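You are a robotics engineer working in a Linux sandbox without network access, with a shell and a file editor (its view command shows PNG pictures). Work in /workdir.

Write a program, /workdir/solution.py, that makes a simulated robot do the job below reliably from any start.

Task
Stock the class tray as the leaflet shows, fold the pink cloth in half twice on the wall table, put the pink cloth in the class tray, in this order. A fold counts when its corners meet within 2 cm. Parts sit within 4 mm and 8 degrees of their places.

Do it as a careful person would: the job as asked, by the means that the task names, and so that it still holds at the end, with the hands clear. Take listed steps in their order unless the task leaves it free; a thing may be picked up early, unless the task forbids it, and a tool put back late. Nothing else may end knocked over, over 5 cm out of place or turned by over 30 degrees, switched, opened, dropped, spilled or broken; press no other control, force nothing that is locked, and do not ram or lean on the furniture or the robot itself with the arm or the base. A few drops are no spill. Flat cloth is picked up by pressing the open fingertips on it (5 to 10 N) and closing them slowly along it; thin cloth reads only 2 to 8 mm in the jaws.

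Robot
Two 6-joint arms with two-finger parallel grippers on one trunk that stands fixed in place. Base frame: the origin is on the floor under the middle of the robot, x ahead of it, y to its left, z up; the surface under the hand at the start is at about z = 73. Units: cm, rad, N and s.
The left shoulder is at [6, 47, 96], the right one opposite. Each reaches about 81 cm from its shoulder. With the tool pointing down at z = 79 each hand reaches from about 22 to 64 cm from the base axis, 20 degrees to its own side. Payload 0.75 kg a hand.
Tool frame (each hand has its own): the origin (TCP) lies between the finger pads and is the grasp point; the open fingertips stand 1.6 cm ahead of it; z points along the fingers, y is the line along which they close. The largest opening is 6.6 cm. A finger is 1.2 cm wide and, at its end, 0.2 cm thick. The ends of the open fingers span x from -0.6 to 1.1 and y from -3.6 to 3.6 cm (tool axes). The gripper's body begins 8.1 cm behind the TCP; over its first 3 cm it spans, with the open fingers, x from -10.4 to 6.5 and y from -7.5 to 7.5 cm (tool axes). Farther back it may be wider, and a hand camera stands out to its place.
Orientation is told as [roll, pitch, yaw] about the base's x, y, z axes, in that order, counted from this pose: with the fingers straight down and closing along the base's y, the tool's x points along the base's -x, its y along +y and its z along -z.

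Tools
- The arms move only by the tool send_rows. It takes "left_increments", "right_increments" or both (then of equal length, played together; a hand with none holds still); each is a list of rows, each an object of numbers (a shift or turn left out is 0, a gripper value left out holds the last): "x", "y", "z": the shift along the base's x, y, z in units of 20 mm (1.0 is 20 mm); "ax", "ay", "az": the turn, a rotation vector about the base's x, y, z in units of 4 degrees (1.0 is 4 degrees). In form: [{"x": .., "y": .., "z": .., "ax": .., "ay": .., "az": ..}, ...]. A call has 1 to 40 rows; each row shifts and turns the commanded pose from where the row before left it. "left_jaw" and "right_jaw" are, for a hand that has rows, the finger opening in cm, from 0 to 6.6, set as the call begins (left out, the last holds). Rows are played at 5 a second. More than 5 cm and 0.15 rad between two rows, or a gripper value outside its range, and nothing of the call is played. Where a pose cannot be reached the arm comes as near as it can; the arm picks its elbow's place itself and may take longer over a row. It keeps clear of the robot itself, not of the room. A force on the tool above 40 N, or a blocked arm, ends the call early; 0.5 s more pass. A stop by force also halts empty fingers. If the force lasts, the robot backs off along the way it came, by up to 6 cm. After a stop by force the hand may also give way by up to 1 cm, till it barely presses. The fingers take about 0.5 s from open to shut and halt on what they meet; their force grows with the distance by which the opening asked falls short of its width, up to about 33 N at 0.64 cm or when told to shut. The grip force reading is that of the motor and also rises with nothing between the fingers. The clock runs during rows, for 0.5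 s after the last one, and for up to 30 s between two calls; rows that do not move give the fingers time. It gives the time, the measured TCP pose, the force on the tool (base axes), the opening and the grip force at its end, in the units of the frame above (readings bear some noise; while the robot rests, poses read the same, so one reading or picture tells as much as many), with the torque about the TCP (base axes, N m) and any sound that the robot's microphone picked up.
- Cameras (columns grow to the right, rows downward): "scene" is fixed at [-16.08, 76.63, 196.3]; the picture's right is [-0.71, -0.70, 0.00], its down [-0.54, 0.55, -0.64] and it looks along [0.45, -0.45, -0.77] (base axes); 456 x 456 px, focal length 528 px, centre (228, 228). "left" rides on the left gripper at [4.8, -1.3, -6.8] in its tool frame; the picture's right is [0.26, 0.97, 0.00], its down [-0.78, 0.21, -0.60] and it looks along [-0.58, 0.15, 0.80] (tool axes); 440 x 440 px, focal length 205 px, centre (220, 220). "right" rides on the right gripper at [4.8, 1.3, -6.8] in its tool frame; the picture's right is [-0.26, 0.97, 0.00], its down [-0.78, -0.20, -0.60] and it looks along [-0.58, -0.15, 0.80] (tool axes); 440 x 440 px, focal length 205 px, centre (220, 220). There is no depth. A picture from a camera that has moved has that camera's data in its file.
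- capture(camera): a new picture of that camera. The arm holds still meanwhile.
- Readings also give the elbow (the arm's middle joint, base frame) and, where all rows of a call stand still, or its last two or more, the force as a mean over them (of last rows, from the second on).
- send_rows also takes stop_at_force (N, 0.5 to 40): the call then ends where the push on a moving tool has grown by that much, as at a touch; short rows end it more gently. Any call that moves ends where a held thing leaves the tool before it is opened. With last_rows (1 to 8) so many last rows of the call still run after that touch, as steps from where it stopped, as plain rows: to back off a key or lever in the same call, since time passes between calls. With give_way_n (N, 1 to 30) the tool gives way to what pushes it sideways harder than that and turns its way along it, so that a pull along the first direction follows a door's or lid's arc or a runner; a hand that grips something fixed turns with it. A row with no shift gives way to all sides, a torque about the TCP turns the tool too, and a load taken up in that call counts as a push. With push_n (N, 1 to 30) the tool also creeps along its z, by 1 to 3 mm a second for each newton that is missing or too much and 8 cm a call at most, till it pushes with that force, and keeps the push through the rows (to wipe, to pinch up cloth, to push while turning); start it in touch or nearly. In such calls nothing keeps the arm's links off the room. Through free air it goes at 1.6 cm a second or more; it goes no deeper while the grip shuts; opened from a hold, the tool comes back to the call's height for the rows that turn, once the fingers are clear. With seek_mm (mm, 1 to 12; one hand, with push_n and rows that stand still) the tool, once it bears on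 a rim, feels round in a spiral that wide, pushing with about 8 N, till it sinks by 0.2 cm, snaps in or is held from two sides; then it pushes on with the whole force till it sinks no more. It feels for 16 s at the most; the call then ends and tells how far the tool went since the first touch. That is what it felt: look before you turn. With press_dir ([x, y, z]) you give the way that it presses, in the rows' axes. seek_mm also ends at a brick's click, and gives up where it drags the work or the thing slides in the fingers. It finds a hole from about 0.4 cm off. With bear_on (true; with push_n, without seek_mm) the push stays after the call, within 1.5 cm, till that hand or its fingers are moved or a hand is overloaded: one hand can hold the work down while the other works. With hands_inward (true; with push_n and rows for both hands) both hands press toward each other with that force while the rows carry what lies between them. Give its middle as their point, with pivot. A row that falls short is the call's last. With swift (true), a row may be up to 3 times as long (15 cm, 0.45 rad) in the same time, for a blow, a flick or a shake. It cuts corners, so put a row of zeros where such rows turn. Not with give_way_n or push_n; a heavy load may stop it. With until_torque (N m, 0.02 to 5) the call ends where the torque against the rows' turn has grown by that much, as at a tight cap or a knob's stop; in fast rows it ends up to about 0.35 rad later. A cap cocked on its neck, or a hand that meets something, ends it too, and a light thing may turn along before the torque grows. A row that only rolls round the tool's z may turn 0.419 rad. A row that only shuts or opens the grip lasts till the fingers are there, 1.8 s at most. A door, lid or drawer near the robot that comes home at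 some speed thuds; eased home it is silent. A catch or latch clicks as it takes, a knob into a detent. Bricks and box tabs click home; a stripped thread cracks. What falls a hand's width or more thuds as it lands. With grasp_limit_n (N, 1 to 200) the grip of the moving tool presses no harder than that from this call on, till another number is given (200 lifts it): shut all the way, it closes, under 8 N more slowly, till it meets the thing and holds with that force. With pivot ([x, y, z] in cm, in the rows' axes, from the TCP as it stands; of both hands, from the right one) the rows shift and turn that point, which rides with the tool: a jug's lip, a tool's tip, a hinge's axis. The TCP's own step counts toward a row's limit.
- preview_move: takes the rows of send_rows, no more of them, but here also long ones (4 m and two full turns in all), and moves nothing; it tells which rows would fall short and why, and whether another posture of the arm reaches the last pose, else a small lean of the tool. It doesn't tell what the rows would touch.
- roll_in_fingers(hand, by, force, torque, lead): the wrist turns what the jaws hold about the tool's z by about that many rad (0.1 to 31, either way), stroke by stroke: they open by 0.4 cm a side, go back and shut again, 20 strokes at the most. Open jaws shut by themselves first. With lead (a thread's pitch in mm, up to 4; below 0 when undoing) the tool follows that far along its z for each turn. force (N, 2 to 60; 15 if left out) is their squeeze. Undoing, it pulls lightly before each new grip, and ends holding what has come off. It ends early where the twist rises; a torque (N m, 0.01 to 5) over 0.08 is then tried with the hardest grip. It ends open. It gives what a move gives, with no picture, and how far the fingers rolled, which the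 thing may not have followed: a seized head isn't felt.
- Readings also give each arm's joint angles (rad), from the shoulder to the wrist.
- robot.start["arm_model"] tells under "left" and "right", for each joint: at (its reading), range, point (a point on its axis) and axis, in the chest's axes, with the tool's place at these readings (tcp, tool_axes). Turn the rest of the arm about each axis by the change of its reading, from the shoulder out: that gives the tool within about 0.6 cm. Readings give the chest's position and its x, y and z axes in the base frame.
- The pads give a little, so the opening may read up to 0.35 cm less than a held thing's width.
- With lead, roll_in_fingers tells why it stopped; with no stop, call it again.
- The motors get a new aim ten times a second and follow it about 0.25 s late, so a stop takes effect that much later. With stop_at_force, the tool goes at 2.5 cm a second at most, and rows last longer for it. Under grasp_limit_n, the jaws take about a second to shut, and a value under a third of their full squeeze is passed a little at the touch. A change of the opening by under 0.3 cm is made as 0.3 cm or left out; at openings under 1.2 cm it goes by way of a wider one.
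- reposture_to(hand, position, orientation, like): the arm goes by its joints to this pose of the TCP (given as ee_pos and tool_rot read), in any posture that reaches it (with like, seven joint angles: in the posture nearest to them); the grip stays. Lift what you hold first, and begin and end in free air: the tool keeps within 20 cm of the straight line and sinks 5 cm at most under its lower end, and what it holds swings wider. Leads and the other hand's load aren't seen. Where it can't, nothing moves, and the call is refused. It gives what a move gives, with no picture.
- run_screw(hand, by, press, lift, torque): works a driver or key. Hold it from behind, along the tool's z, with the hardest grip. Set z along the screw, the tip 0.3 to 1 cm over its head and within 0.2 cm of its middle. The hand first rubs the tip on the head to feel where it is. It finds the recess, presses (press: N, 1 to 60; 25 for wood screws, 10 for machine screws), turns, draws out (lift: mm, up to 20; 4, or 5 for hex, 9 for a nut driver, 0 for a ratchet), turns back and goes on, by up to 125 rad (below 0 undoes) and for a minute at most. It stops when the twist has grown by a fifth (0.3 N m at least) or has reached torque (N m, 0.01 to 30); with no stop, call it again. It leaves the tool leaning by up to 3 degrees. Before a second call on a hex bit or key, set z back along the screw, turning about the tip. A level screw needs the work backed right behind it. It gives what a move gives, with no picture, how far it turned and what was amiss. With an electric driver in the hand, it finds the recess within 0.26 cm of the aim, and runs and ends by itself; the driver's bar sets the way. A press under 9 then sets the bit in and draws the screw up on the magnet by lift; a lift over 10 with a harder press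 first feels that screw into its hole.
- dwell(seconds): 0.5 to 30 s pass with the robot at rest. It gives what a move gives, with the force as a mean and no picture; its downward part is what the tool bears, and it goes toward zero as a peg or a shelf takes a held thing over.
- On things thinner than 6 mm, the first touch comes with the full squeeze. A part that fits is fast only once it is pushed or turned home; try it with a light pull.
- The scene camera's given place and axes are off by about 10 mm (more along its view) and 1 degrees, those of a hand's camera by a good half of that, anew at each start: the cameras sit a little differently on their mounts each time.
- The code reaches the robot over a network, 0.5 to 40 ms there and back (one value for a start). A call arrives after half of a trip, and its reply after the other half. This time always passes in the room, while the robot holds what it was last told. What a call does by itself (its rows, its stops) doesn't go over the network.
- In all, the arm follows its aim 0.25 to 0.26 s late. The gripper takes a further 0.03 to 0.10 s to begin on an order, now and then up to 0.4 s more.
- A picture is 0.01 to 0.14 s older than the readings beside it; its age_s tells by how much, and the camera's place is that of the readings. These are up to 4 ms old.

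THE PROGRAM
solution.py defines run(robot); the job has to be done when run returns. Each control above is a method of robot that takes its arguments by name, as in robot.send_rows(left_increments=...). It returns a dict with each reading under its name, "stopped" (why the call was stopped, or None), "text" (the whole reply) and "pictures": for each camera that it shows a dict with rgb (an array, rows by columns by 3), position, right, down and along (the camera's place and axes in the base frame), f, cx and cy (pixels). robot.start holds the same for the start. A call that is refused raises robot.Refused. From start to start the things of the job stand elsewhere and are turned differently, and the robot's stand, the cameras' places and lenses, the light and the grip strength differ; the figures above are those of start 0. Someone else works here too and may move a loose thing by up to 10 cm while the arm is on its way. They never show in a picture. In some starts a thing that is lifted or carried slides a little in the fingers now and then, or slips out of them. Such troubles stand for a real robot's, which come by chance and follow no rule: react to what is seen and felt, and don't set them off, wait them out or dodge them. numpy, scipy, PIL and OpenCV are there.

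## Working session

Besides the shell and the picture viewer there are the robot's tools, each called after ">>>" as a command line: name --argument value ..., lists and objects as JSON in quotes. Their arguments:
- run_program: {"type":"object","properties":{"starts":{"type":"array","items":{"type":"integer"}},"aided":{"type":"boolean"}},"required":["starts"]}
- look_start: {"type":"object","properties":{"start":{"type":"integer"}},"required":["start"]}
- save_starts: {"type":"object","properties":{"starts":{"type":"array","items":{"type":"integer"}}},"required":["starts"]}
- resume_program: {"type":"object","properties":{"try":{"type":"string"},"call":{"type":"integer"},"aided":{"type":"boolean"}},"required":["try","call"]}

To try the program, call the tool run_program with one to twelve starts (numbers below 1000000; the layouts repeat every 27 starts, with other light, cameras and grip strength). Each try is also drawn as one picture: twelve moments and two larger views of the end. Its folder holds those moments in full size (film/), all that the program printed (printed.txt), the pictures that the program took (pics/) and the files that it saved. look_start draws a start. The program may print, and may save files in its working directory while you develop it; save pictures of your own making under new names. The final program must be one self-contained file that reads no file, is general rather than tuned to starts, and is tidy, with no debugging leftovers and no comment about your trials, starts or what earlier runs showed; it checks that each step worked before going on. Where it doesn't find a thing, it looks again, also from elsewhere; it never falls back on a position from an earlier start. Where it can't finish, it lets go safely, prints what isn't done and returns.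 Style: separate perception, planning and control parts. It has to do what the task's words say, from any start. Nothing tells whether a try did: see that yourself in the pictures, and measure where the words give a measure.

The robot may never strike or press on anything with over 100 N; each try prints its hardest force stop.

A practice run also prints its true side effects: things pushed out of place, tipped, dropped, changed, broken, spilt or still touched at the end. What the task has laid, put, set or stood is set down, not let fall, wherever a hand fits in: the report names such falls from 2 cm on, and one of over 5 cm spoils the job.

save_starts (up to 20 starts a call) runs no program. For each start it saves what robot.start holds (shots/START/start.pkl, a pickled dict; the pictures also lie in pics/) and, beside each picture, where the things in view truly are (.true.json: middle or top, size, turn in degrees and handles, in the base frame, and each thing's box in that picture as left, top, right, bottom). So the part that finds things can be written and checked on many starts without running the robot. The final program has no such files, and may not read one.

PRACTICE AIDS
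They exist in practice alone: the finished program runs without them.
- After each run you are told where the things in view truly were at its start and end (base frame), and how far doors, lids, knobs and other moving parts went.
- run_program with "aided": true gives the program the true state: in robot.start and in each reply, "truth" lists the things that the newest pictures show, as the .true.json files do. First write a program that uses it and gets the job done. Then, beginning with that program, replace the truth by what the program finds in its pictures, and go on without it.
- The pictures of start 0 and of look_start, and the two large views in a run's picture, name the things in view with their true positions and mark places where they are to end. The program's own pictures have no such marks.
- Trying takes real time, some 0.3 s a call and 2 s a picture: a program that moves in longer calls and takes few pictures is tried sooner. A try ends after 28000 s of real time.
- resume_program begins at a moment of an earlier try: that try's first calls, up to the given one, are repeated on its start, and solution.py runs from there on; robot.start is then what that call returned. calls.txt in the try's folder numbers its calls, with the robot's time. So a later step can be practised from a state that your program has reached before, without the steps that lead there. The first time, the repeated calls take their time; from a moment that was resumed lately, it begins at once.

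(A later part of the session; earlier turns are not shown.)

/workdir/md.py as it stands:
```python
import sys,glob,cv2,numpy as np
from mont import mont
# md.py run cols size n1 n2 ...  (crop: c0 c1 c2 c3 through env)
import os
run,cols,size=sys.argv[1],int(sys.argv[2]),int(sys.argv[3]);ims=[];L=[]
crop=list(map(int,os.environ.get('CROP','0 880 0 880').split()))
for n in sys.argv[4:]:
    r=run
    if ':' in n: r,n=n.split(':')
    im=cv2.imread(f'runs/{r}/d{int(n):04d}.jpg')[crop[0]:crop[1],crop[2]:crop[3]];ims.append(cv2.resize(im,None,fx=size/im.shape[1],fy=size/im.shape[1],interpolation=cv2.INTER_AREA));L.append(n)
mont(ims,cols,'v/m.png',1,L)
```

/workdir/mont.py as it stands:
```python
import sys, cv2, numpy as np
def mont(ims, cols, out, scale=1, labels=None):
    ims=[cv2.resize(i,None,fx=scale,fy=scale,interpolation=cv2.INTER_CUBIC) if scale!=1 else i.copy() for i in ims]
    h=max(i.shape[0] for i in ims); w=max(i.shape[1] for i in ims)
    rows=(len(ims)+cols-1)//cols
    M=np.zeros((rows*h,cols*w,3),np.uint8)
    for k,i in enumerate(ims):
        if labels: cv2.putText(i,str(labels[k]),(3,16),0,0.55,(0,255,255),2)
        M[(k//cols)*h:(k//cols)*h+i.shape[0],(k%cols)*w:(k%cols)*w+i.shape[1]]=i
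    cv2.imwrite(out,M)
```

```bash
cd /workdir; cat > dg.sh <<'E'
for d in runs/$1_start*/; do echo "== $d"; grep -E "${2:-^P|strip \[.*T|free end|grip|yaw|STOP|Error|LOST|Trouble:|TROUB|SHORT|packet|stowed|spine}" $d/out.txt | cut -c1-${3:-175}; done
E
sh dg.sh 065
```

```text
== runs/065_start272/
P pinch 3.20 [ 2.4 -0.9  2.2 -1.4]
  127 strip [  nan   nan 62.67  1.73 63.28 15.24   nan   nan] T 63.2 14.4 73.1 | 29.5 15.7 72.7 | 29.3 15.0 72.4 | 62.7 14.5 73.1 spread 33.9
  129 strip [28.64  2.05 62.74  2.   63.3  15.37 29.34 16.26] T 63.2 14.4 73.1 | 29.5 15.6 72.7 | 29.3 15.0 72.4 | 62.7 14.5 73.1 spread 33.9
P 132 low 31.4 -1.9 0.1 | -2.3 -0.7 -0.3 | -2.5 -1.3 -0.6 | 30.9 -1.8 0.1 spread 33.9 6.01 tip [-2.14  0.43 -0.35] miss [-0.11  0.1  -0.2 ]
P 134 under 31.4 -1.9 0.1 | -2.3 -0.7 -0.2 | -2.5 -1.3 -0.6 | 30.9 -1.8 0.1 spread 33.9 6.01 tip [-1.53 -3.66 -0.37] miss [ 0.01  0.11 -0.01]
P 136 raised 31.4 -1.9 0.1 | -2.1 -1.0 1.9 | -2.2 -1.5 1.3 | 30.9 -1.8 0.1 spread 33.6 6.01 tip [-0.36 -4.47  2.45]
P 141 shut 31.1 -2.0 0.1 | -2.1 -1.3 2.7 | -2.3 -1.7 1.9 | 30.6 -1.9 0.1 spread 33.4 0.21 tip [-0.93 -2.74  0.87]
  grip [ 0.32 -2.24 73.87] 9.13 2.48 32.83
P 143 led -10.2 4.9 4.5 | -6.3 -1.2 37.1 | -6.7 -2.1 37.0 | -11.0 5.1 5.0 spread 33.4 0.21 tip [-6.13 -2.2  34.69]
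P 145 led -1.7 5.3 0.1 | 17.2 -1.4 17.7 | 17.0 -2.4 17.7 | -2.5 4.1 0.1 spread 27.1 0.21 tip [17.11 -2.19 15.46]
  146 free end [nan nan nan nan nan nan nan nan] T 35.1 14.3 73.1 | 54.0 7.6 90.7 | 53.8 6.6 90.7 | 34.3 13.1 73.1 spread 27.1
  yaw 0.00
P 148 closed -1.9 5.2 0.1 | -0.9 -0.8 3.3 | -1.2 -1.2 2.6 | -2.6 4.0 0.1 spread 6.9 0.21 tip [ 0.24 -2.21  1.61]
P 154 right off -1.9 5.3 0.1 | -1.0 -0.6 3.0 | -1.4 -1.1 2.4 | -2.6 4.1 0.1 spread 6.8 0.21 tip [ 0.09 -2.05  1.37]
P 158 done -1.8 5.6 0.1 | -2.2 0.3 1.0 | -1.8 0.0 0.4 | -2.5 4.6 0.1 spread 5.6 1.51 tip [0.24 1.92 9.9 ]
  161 packet [32.68 -3.2  51.03 -1.55 50.45 13.   33.58 15.4 ] T 35.0 14.6 73.1 | 34.6 9.3 74.0 | 35.0 9.0 73.4 | 34.3 13.6 73.1 spread 5.6
  163 packet [32.44 -3.47 50.97 -1.41 51.26 12.87 33.84 15.39] T 35.0 14.6 73.1 | 34.6 9.3 74.0 | 35.0 9.0 73.4 | 34.3 13.6 73.1 spread 5.6
packet size [1.55 2.59]
<run_path>.Trouble: the second fold did not come out even
== runs/065_start277/
P pinch 4.40 [ 2.8 -1.1  3.2 -1.9]
  LOST AIM right [-0.26  0.01 -0.48 -2.95  0.65  3.43] [ 1.08  0.73  1.75  1.46  0.29 -0.41]
  127 strip [  nan   nan 58.1   0.21 58.16 16.     nan   nan] T 57.7 16.3 73.1 | 24.3 13.6 72.2 | 24.5 13.3 71.2 | 57.2 15.5 73.1 spread 33.5
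  129 strip [25.07  2.59 58.14  0.85 58.14 16.13 24.63 14.95] T 57.7 16.3 73.1 | 24.3 13.6 72.2 | 24.5 13.3 71.2 | 57.2 15.5 73.1 spread 33.5
P 132 low 29.8 1.4 0.1 | -3.5 -1.3 -0.9 | -3.3 -1.7 -1.9 | 29.3 0.6 0.1 spread 33.4 6.01 tip [-1.97  0.33 -0.29] miss [ 0.07  0.01 -0.14]
P 134 under 29.8 1.4 0.1 | -3.5 -1.3 -0.9 | -3.3 -1.7 -1.9 | 29.3 0.6 0.1 spread 33.4 6.01 tip [-1.82 -3.63 -0.45] miss [-0.28  0.14 -0.09]
P 136 raised 29.8 1.4 0.1 | -3.5 -1.6 1.9 | -1.5 -3.1 -0.6 | 29.3 0.6 0.1 spread 33.5 6.01 tip [-0.61 -4.53  2.54]
P 141 shut 29.8 1.4 0.1 | -3.6 -1.7 1.7 | -3.8 -1.9 1.1 | 29.3 0.6 0.1 spread 33.8 0.20 tip [-0.72 -2.63  0.84]
  grip [ 1.55 -2.13 73.84] 8.46 1.25 31.46
P 143 led -4.3 0.3 3.3 | -6.9 -2.7 35.4 | -8.0 -2.9 34.8 | -4.0 -0.8 3.0 spread 32.6 0.20 tip [-5.88 -2.04 32.99]
P 145 led 1.7 -1.7 0.1 | 17.4 -2.3 16.9 | 16.2 -2.9 16.8 | 0.7 -4.1 0.1 spread 23.8 0.20 tip [17.04 -2.11 14.5 ]
  146 free end [nan nan nan nan nan nan nan nan] T 34.5 7.3 73.1 | 50.2 6.7 89.9 | 49.0 6.1 89.8 | 33.5 4.9 73.1 spread 23.8
  yaw 0.00
P 148 closed 1.8 -1.6 0.1 | -1.3 -1.1 2.3 | -1.5 -1.2 1.6 | 0.8 -4.0 0.1 spread 4.2 0.20 tip [ 1.47 -1.89  1.41]
P 154 right off 1.8 -1.6 0.0 | -1.4 -0.9 2.1 | -1.6 -1.0 1.2 | 0.8 -4.0 0.0 spread 4.3 0.20 tip [ 1.44 -1.86  1.25]
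P 158 done 1.8 -1.6 0.1 | -2.3 -0.5 0.2 | -2.2 -1.0 0.1 | 0.8 -4.0 0.1 spread 4.7 1.52 tip [1.72 2.19 9.81]
  161 packet [33.11 -5.43 51.36 -2.76 48.71 11.42 30.17  8.66] T 34.6 7.4 73.1 | 30.5 8.5 73.2 | 30.6 8.0 73.1 | 33.6 5.0 73.1 spread 4.7
  163 packet [33.17 -5.64 51.42 -2.66 48.71 11.6  30.21  8.6 ] T 34.6 7.4 73.1 | 30.5 8.5 73.2 | 30.6 8.0 73.1 | 33.6 5.0 73.1 spread 4.7
packet size [2.11 0.56]
  spine 0.27
  183 packet [ 37.63 -30.98  56.14 -36.6   58.13 -23.34  38.93 -19.58] T 43.5 -22.0 73.6 | 39.8 -19.6 73.7 | 39.5 -20.2 73.6 | 42.0 -23.8 73.6 spread 4.7
  185 packet [ 37.71 -31.39  55.82 -38.79  58.22 -22.73  38.93 -19.8 ] T 43.5 -22.0 73.6 | 39.8 -19.6 73.7 | 39.5 -20.2 73.6 | 42.0 -23.8 73.6 spread 4.7
stowed [-16.09  -4.54   2.23 -11.37   4.13   4.76 -15.25   7.08]
== runs/065_start281/
P pinch 4.40 [ 1.7 -1.8  2.4 -2.6]
  LOST AIM right [ 0.01 -3.87  3.81  1.46 -4.02 -1.03] [1.25 1.   0.64 0.02 0.86 1.28]
  110 strip [  nan   nan 57.13  1.11 57.62 16.     nan   nan] T 57.9 15.6 73.1 | 24.0 15.8 72.4 | 23.6 13.9 71.7 | 56.9 14.8 73.1 spread 34.4
  112 strip [23.55  2.3  57.17  1.21 57.65 16.12 23.5  16.7 ] T 57.9 15.6 73.1 | 24.0 15.8 72.4 | 23.6 13.9 71.6 | 56.8 14.8 73.1 spread 34.4
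P 115 low 30.9 -1.1 0.1 | -3.0 -1.0 -0.7 | -3.3 -2.9 -1.5 | 29.8 -1.9 0.1 spread 34.3 5.96 tip [-2.09  0.44 -0.29] miss [-0.06  0.11 -0.13]
P 117 under 30.9 -1.1 0.1 | -3.0 -1.0 -0.7 | -3.3 -2.9 -1.5 | 29.8 -1.9 0.1 spread 34.3 5.96 tip [-1.62 -3.68 -0.51] miss [-0.08  0.09 -0.15]
P 119 raised 30.9 -1.1 0.1 | -2.8 -1.3 1.8 | -3.4 -2.9 -1.4 | 29.8 -1.9 0.1 spread 34.4 5.96 tip [-0.68 -4.44  2.57]
P 124 shut 30.8 -1.0 0.1 | -2.9 -1.3 2.4 | -3.3 -3.0 -1.7 | 29.8 -1.9 0.1 spread 34.2 0.16 tip [-0.87 -2.58  0.93]
  grip [ 0.86 -2.08 73.93] 10.12 1.94 31.92
P 126 led -3.5 3.9 2.9 | -6.6 -1.5 35.9 | -8.7 -15.1 20.9 | -6.0 -14.0 -0.2 spread 38.2 0.16 tip [-5.95 -2.13 33.34]
P 128 led -2.3 1.5 0.1 | 17.3 -1.9 17.6 | 12.3 -14.4 2.9 | -3.7 -14.5 2.8 spread 28.6 0.16 tip [16.89 -2.13 14.87]
  129 free end [nan nan nan nan nan nan nan nan] T 29.7 10.5 73.1 | 49.4 7.0 90.6 | 44.3 -5.4 75.9 | 28.3 -5.5 75.8 spread 28.6
  yaw 0.00
P 131 closed -2.1 1.8 0.1 | -1.0 -0.8 2.9 | 6.0 -14.0 0.1 | -4.0 -16.3 2.3 spread 18.3 0.16 tip [ 0.66 -2.07  1.29]
P 137 right off -2.1 1.9 0.1 | -1.2 -0.7 2.7 | 6.1 -14.3 0.1 | -3.8 -18.8 1.8 spread 20.8 0.16 tip [ 0.53 -1.99  1.08]
P 141 done -2.1 2.0 0.1 | -2.3 -0.5 0.2 | 6.1 -14.3 0.1 | -3.8 -18.8 1.8 spread 20.9 1.46 tip [0.57 2.13 9.64]
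  144 packet [ 28.96 -13.25  45.75  -8.44  46.55  10.86  29.53  10.99] T 29.9 11.0 73.1 | 29.7 8.5 73.2 | 38.1 -5.3 73.1 | 28.2 -9.8 74.8 spread 20.9
  146 packet [ 29.39 -13.21  46.44  -8.57  46.35  10.62  29.44  11.  ] T 29.9 11.0 73.1 | 29.7 8.5 73.2 | 38.1 -5.3 73.1 | 28.2 -9.8 74.8 spread 20.9
packet size [0.9  7.82]
<run_path>.Trouble: the second fold did not come out even
== runs/065_start292/
P pinch 3.20 [ 2.4 -1.1  2.1 -1.3]
  110 strip [  nan   nan 57.76  1.72 57.99 15.15   nan   nan] T 58.5 14.7 73.1 | 24.7 15.7 72.3 | 25.0 15.3 71.6 | 57.8 14.7 73.1 spread 33.8
  112 strip [23.75  2.68 57.75  1.24 58.07 15.23 24.37 16.21] T 58.5 14.7 73.1 | 24.7 15.7 72.3 | 25.0 15.3 71.6 | 57.8 14.7 73.1 spread 33.8
P 115 low 31.9 -1.5 0.1 | -1.9 -0.6 -0.8 | -1.6 -1.0 -1.5 | 31.2 -1.5 0.1 spread 33.8 5.99 tip [-1.99  0.46 -0.08] miss [0.04 0.14 0.07]
P 117 under 31.9 -1.5 0.1 | -1.9 -0.6 -0.8 | -1.6 -1.0 -1.5 | 31.2 -1.5 0.1 spread 33.8 5.99 tip [-1.61 -3.73 -0.53] miss [-0.08  0.05 -0.17]
P 119 raised 31.9 -1.5 0.1 | -1.9 -1.2 2.0 | -1.7 -1.5 1.5 | 31.1 -1.5 0.1 spread 33.9 5.99 tip [-0.58 -4.59  2.7 ]
P 124 shut 31.8 -1.4 0.1 | -1.9 -1.3 2.5 | -1.9 -1.5 1.8 | 31.1 -1.4 0.1 spread 33.8 0.22 tip [-0.79 -2.57  0.98]
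  grip [ 0.17 -2.07 73.98] 10.02 2.63 32.66
P 126 led -5.2 1.9 3.0 | -6.2 -1.7 36.3 | -6.7 -2.3 36.0 | -6.1 0.8 3.3 spread 33.5 0.20 tip [-6.12 -2.18 34.02]
P 128 led -0.4 0.6 0.1 | 17.4 -1.7 17.9 | 17.2 -2.5 17.8 | -0.6 -0.4 0.6 spread 25.3 0.20 tip [16.85 -2.   15.6 ]
  129 free end [30.47 -4.54   nan   nan   nan   nan   nan   nan] T 31.2 9.6 73.1 | 49.0 7.3 90.9 | 48.8 6.5 90.8 | 31.0 8.6 73.6 spread 25.3
  yaw 0.00
P 131 closed -0.4 0.5 0.1 | -1.0 -0.9 3.1 | -1.1 -1.0 2.4 | -0.5 -0.4 0.5 spread 3.4 0.20 tip [ 0.05 -2.12  1.63]
P 137 right off -0.4 0.5 0.1 | -1.3 -0.7 2.8 | -1.3 -0.9 2.2 | -0.5 -0.4 0.6 spread 3.1 0.20 tip [-0.16 -1.97  1.38]
P 141 done -0.4 0.6 0.1 | -2.6 -0.7 0.7 | -1.7 -0.5 0.5 | -0.6 -0.3 0.2 spread 2.6 1.51 tip [-0.09  2.1  10.13]
  144 packet [31.28 -4.11 46.51 -3.69 46.   11.19 28.48  9.48] T 31.2 9.6 73.1 | 29.0 8.3 73.7 | 29.9 8.5 73.5 | 31.0 8.7 73.2 spread 2.6
  146 packet [31.34 -4.17 46.56 -3.66 46.02 10.47 28.42  9.46] T 31.2 9.6 73.1 | 29.0 8.3 73.7 | 29.9 8.5 73.5 | 31.0 8.7 73.2 spread 2.6
packet size [0.01 0.09]
  spine 0.00
  163 packet [31.5  -3.29 46.64 -2.28 45.71 12.01 28.05 10.16] T 30.8 10.4 73.1 | 28.6 9.0 73.7 | 29.5 9.2 73.5 | 30.6 9.5 73.2 spread 2.7
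  165 packet [31.55 -3.34 46.73 -2.23 45.73 11.87 28.02 10.14] T 30.8 10.4 73.1 | 28.6 9.0 73.7 | 29.5 9.2 73.5 | 30.6 9.5 73.2 spread 2.7
  spine 0.00
  182 packet [30.84 -2.31 46.59 -0.86 45.29 12.96 27.81 11.08] T 30.3 11.2 73.1 | 28.2 9.8 73.7 | 29.1 10.1 73.5 | 30.2 10.3 73.2 spread 2.6
  184 packet [31.5  -2.39 46.63 -0.78 45.26 13.2  27.61 10.92] T 30.3 11.2 73.1 | 28.2 9.8 73.7 | 29.1 10.1 73.5 | 30.2 10.3 73.2 spread 2.6
  spine 0.00
  201 packet [29.91 -1.19 46.36  0.52 44.83 14.18 27.47 12.06] T 29.9 12.2 73.1 | 27.8 10.7 73.6 | 28.6 11.0 73.3 | 29.8 11.3 73.2 spread 2.6
  203 packet [31.31 -1.52 46.41  0.75 44.79 14.47 27.19 11.81] T 29.9 12.2 73.1 | 27.8 10.7 73.6 | 28.6 11.0 73.3 | 29.8 11.3 73.2 spread 2.6
  212 packet [nan nan nan nan nan nan nan nan] T 29.9 12.2 73.1 | 27.8 10.7 73.6 | 28.6 11.0 73.3 | 29.8 11.3 73.2 spread 2.6
  214 packet [nan nan nan nan nan nan nan nan] T 29.9 12.2 73.1 | 27.8 10.7 73.6 | 28.6 11.0 73.3 | 29.8 11.3 73.2 spread 2.6
  216 packet [nan nan nan nan nan nan nan nan] T 29.9 12.2 73.1 | 27.8 10.7 73.6 | 28.6 11.0 73.3 | 29.8 11.3 73.2 spread 2.6
  218 packet [nan nan nan nan nan nan nan nan] T 29.9 12.2 73.1 | 27.8 10.7 73.6 | 28.6 11.0 73.3 | 29.8 11.3 73.2 spread 2.6
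    corners = self.find_packet(tray.pose([tray.COMPARTMENT, 0, 0]))
  File "solution.py", line 2252, in find_packet
<run_path>.Trouble: the folded cloth is nowhere to be seen
== runs/065_start293/
P pinch 4.40 [ 1.8 -1.5  2.7 -2.2]
  133 strip [  nan   nan 63.33  0.46 63.43 15.47   nan   nan] T 63.3 15.3 73.1 | 29.5 15.7 72.3 | 29.0 13.7 72.0 | 62.3 13.8 73.1 spread 34.4
  135 strip [29.41  0.63 63.44  1.1  63.44 15.58 29.24 16.33] T 63.3 15.3 73.1 | 29.5 15.7 72.3 | 29.0 13.7 72.0 | 62.3 13.8 73.1 spread 34.4
P 138 low 30.9 -1.0 0.1 | -2.9 -0.6 -0.6 | -3.4 -2.6 -0.9 | 29.9 -2.5 0.1 spread 34.4 5.97 tip [-2.02  0.38 -0.18] miss [ 0.01  0.05 -0.02]
P 140 under 30.9 -1.0 0.1 | -2.9 -0.6 -0.6 | -3.4 -2.6 -0.9 | 29.9 -2.5 0.1 spread 34.4 5.97 tip [-1.47 -3.71 -0.44] miss [ 0.06  0.06 -0.08]
P 142 raised 30.9 -1.0 0.1 | -2.2 -1.3 2.3 | -3.4 -2.6 -0.8 | 29.9 -2.5 0.1 spread 34.3 5.97 tip [-0.55 -4.49  2.48]
P 147 shut 30.9 -1.0 0.1 | -2.6 -1.0 2.2 | -3.4 -2.7 -0.9 | 29.8 -2.4 0.1 spread 34.4 0.16 tip [-0.74 -2.58  0.96]
  grip [ 0.91 -2.08 73.96] 9.61 1.89 32.18
P 149 led -6.0 0.5 2.4 | -6.9 -1.5 35.8 | -9.9 -13.0 20.9 | -6.8 -15.1 0.1 spread 38.2 0.16 tip [-5.95 -2.16 33.95]
P 151 led -2.4 -1.2 0.1 | 16.6 -1.5 17.0 | 11.1 -11.7 3.0 | -4.2 -13.6 0.1 spread 29.4 0.16 tip [16.89 -1.95 14.84]
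  152 free end [nan nan nan nan nan nan nan nan] T 35.0 7.8 73.1 | 54.0 7.5 90.0 | 48.5 -2.7 76.0 | 33.2 -4.6 73.1 spread 29.4
  yaw 0.00
P 154 closed -2.5 -1.3 0.1 | -0.6 -0.6 2.6 | 10.2 -13.4 3.4 | -3.7 -12.0 0.3 spread 17.8 0.16 tip [ 0.85 -2.05  1.38]
P 160 right off -2.7 -2.0 0.1 | -0.7 -0.5 2.4 | 10.5 -13.8 3.5 | -3.7 -13.2 0.1 spread 18.0 0.16 tip [ 0.74 -1.94  1.18]
P 164 done -2.7 -2.1 0.1 | -1.7 -0.2 0.4 | 10.6 -13.8 3.5 | -3.7 -13.2 0.1 spread 18.6 1.45 tip [0.75 2.09 9.81]
  167 packet [35.07 -9.57 51.92 -6.81 52.24  8.97 34.79  9.47] T 34.7 6.9 73.1 | 35.7 8.8 73.4 | 48.0 -4.8 76.5 | 33.7 -4.2 73.1 spread 18.6
  169 packet [37.11 -9.51 53.63 -6.84 51.76  8.99 34.18  9.34] T 34.7 6.9 73.1 | 35.7 8.8 73.4 | 48.0 -4.8 76.5 | 33.7 -4.2 73.1 spread 18.6
packet size [0.61 3.57]
<run_path>.Trouble: the second fold did not come out even
```

```bash
cd /workdir; python md.py 065_start292 4 330 112 115 117 119 124 126 129 131 141 144 065_start272:146 065_start277:146; ls runs/065_start292 | grep "^d0" | tr '\n' ' '
```

```text
d0110.jpg d0112.jpg d0115.jpg d0117.jpg d0119.jpg d0124.jpg d0126.jpg d0128.jpg d0129.jpg d0131.jpg d0137.jpg d0141.jpg d0144.jpg d0146.jpg d0151.jpg d0157.jpg d0163.jpg d0165.jpg d0170.jpg d0176.jpg d0182.jpg d0184.jpg d0189.jpg d0195.jpg d0201.jpg d0203.jpg d0206.jpg d0212.jpg d0214.jpg d0216.jpg d0218.jpg 
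```

View /workdir/v/m.png

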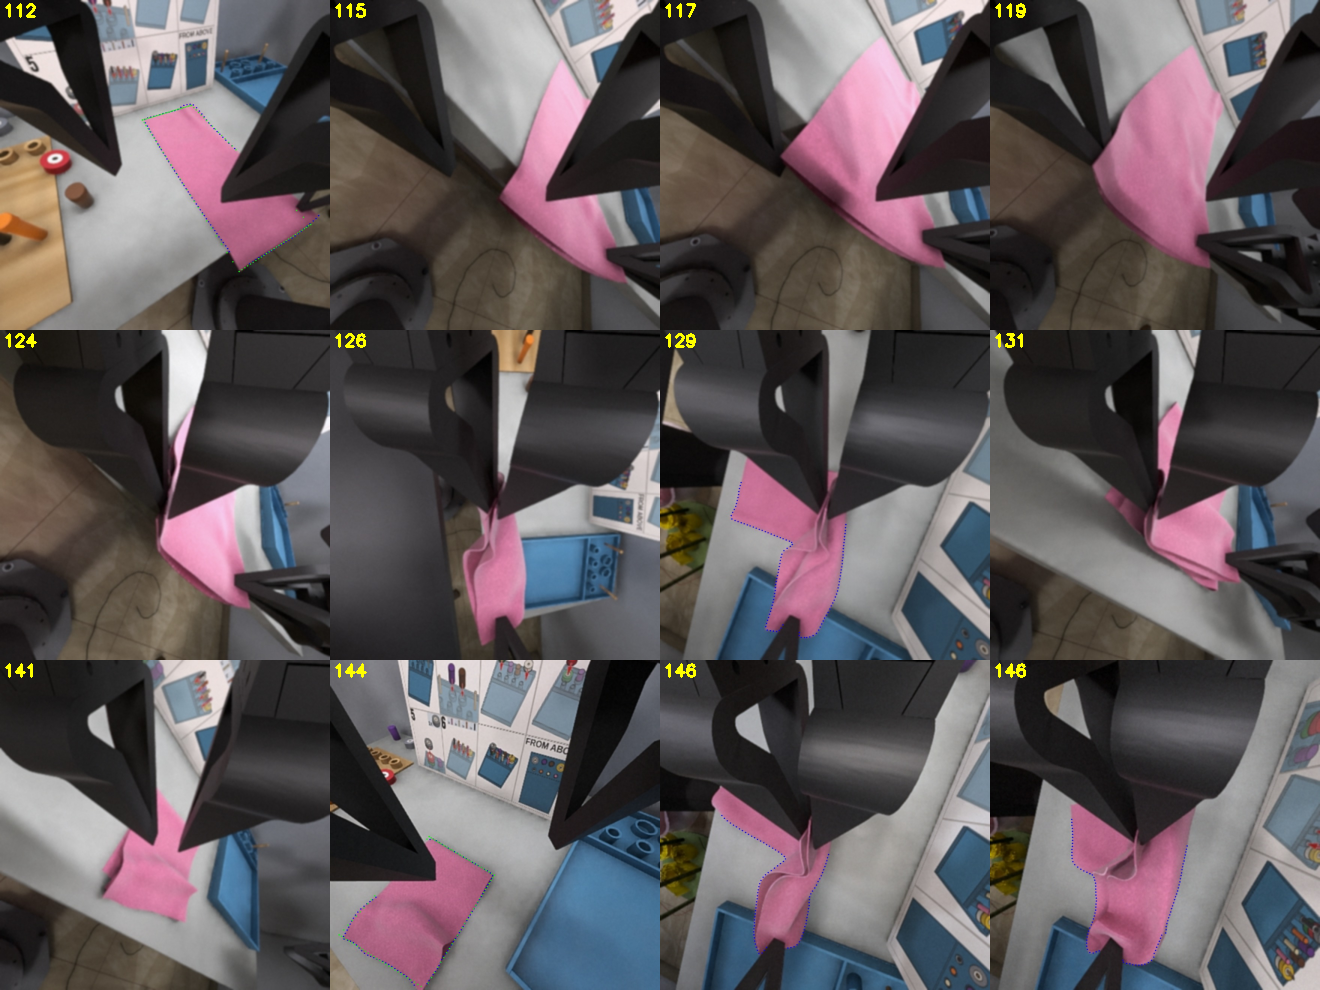

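```bash
cd /workdir; grep -E "low|under" runs/065_start292/out.txt runs/065_start277/out.txt | grep -v "^.*P " | cut -c1-150; ls runs/065_start277 | grep "^d0" | tail -8| tr '\n' ' '; python md.py 065_start292 3 440 146 151 157 170 065_start277:168 065_start277:174
```

```text
runs/065_start292/out.txt:  low [0.34 0.28 1.05] [-6.1 -6.2 13.5]
runs/065_start292/out.txt:  under [ 0.27 -0.23  0.09] [-6.3 -9.6  9.6]
runs/065_start292/out.txt:  151 under [31.34 -4.17 46.56 -3.66 46.02 10.47 28.42  9.46] T 30.8 10.4 73.1 | 28.6 9.0 73.7 | 29.5 9.3 73.5 | 30.6 9.5 73
runs/065_start292/out.txt:  low [ 0.01 -0.02 -0.07] [-8.5 -7.5  7.5]
runs/065_start292/out.txt:  under [ 0.31 -0.13  0.05] [ -7.1 -10.3   8.2]
runs/065_start292/out.txt:  170 under [31.55 -3.34 46.73 -2.23 45.73 11.87 28.02 10.14] T 30.3 11.2 73.1 | 28.2 9.8 73.7 | 29.1 10.1 73.5 | 30.2 10.4 
runs/065_start292/out.txt:  low [-0.04  0.11  0.1 ] [-7.7 -5.5  8.2]
runs/065_start292/out.txt:  under [ 0.12 -0.25 -0.09] [ -7.7 -11.3   7.1]
runs/065_start292/out.txt:  189 under [31.5  -2.39 46.63 -0.78 45.26 13.2  27.61 10.92] T 30.0 12.1 73.1 | 27.9 10.6 73.7 | 28.7 10.9 73.5 | 29.9 11.2
runs/065_start277/out.txt:  low [0.29 0.18 0.76] [-10.3  -8.8  12.2]
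runs/065_start277/out.txt:  under [0.43 0.03 0.5 ] [-4.8 -4.3  8.4]
runs/065_start277/out.txt:  168 under [33.17 -5.64 51.42 -2.66 48.71 11.6  30.21  8.6 ] T 34.6 7.4 73.1 | 30.3 8.6 73.2 | 30.4 8.0 73.1 | 33.6 5.0 73.
d0158.jpg d0161.jpg d0163.jpg d0168.jpg d0174.jpg d0177.jpg d0183.jpg d0185.jpg 
```

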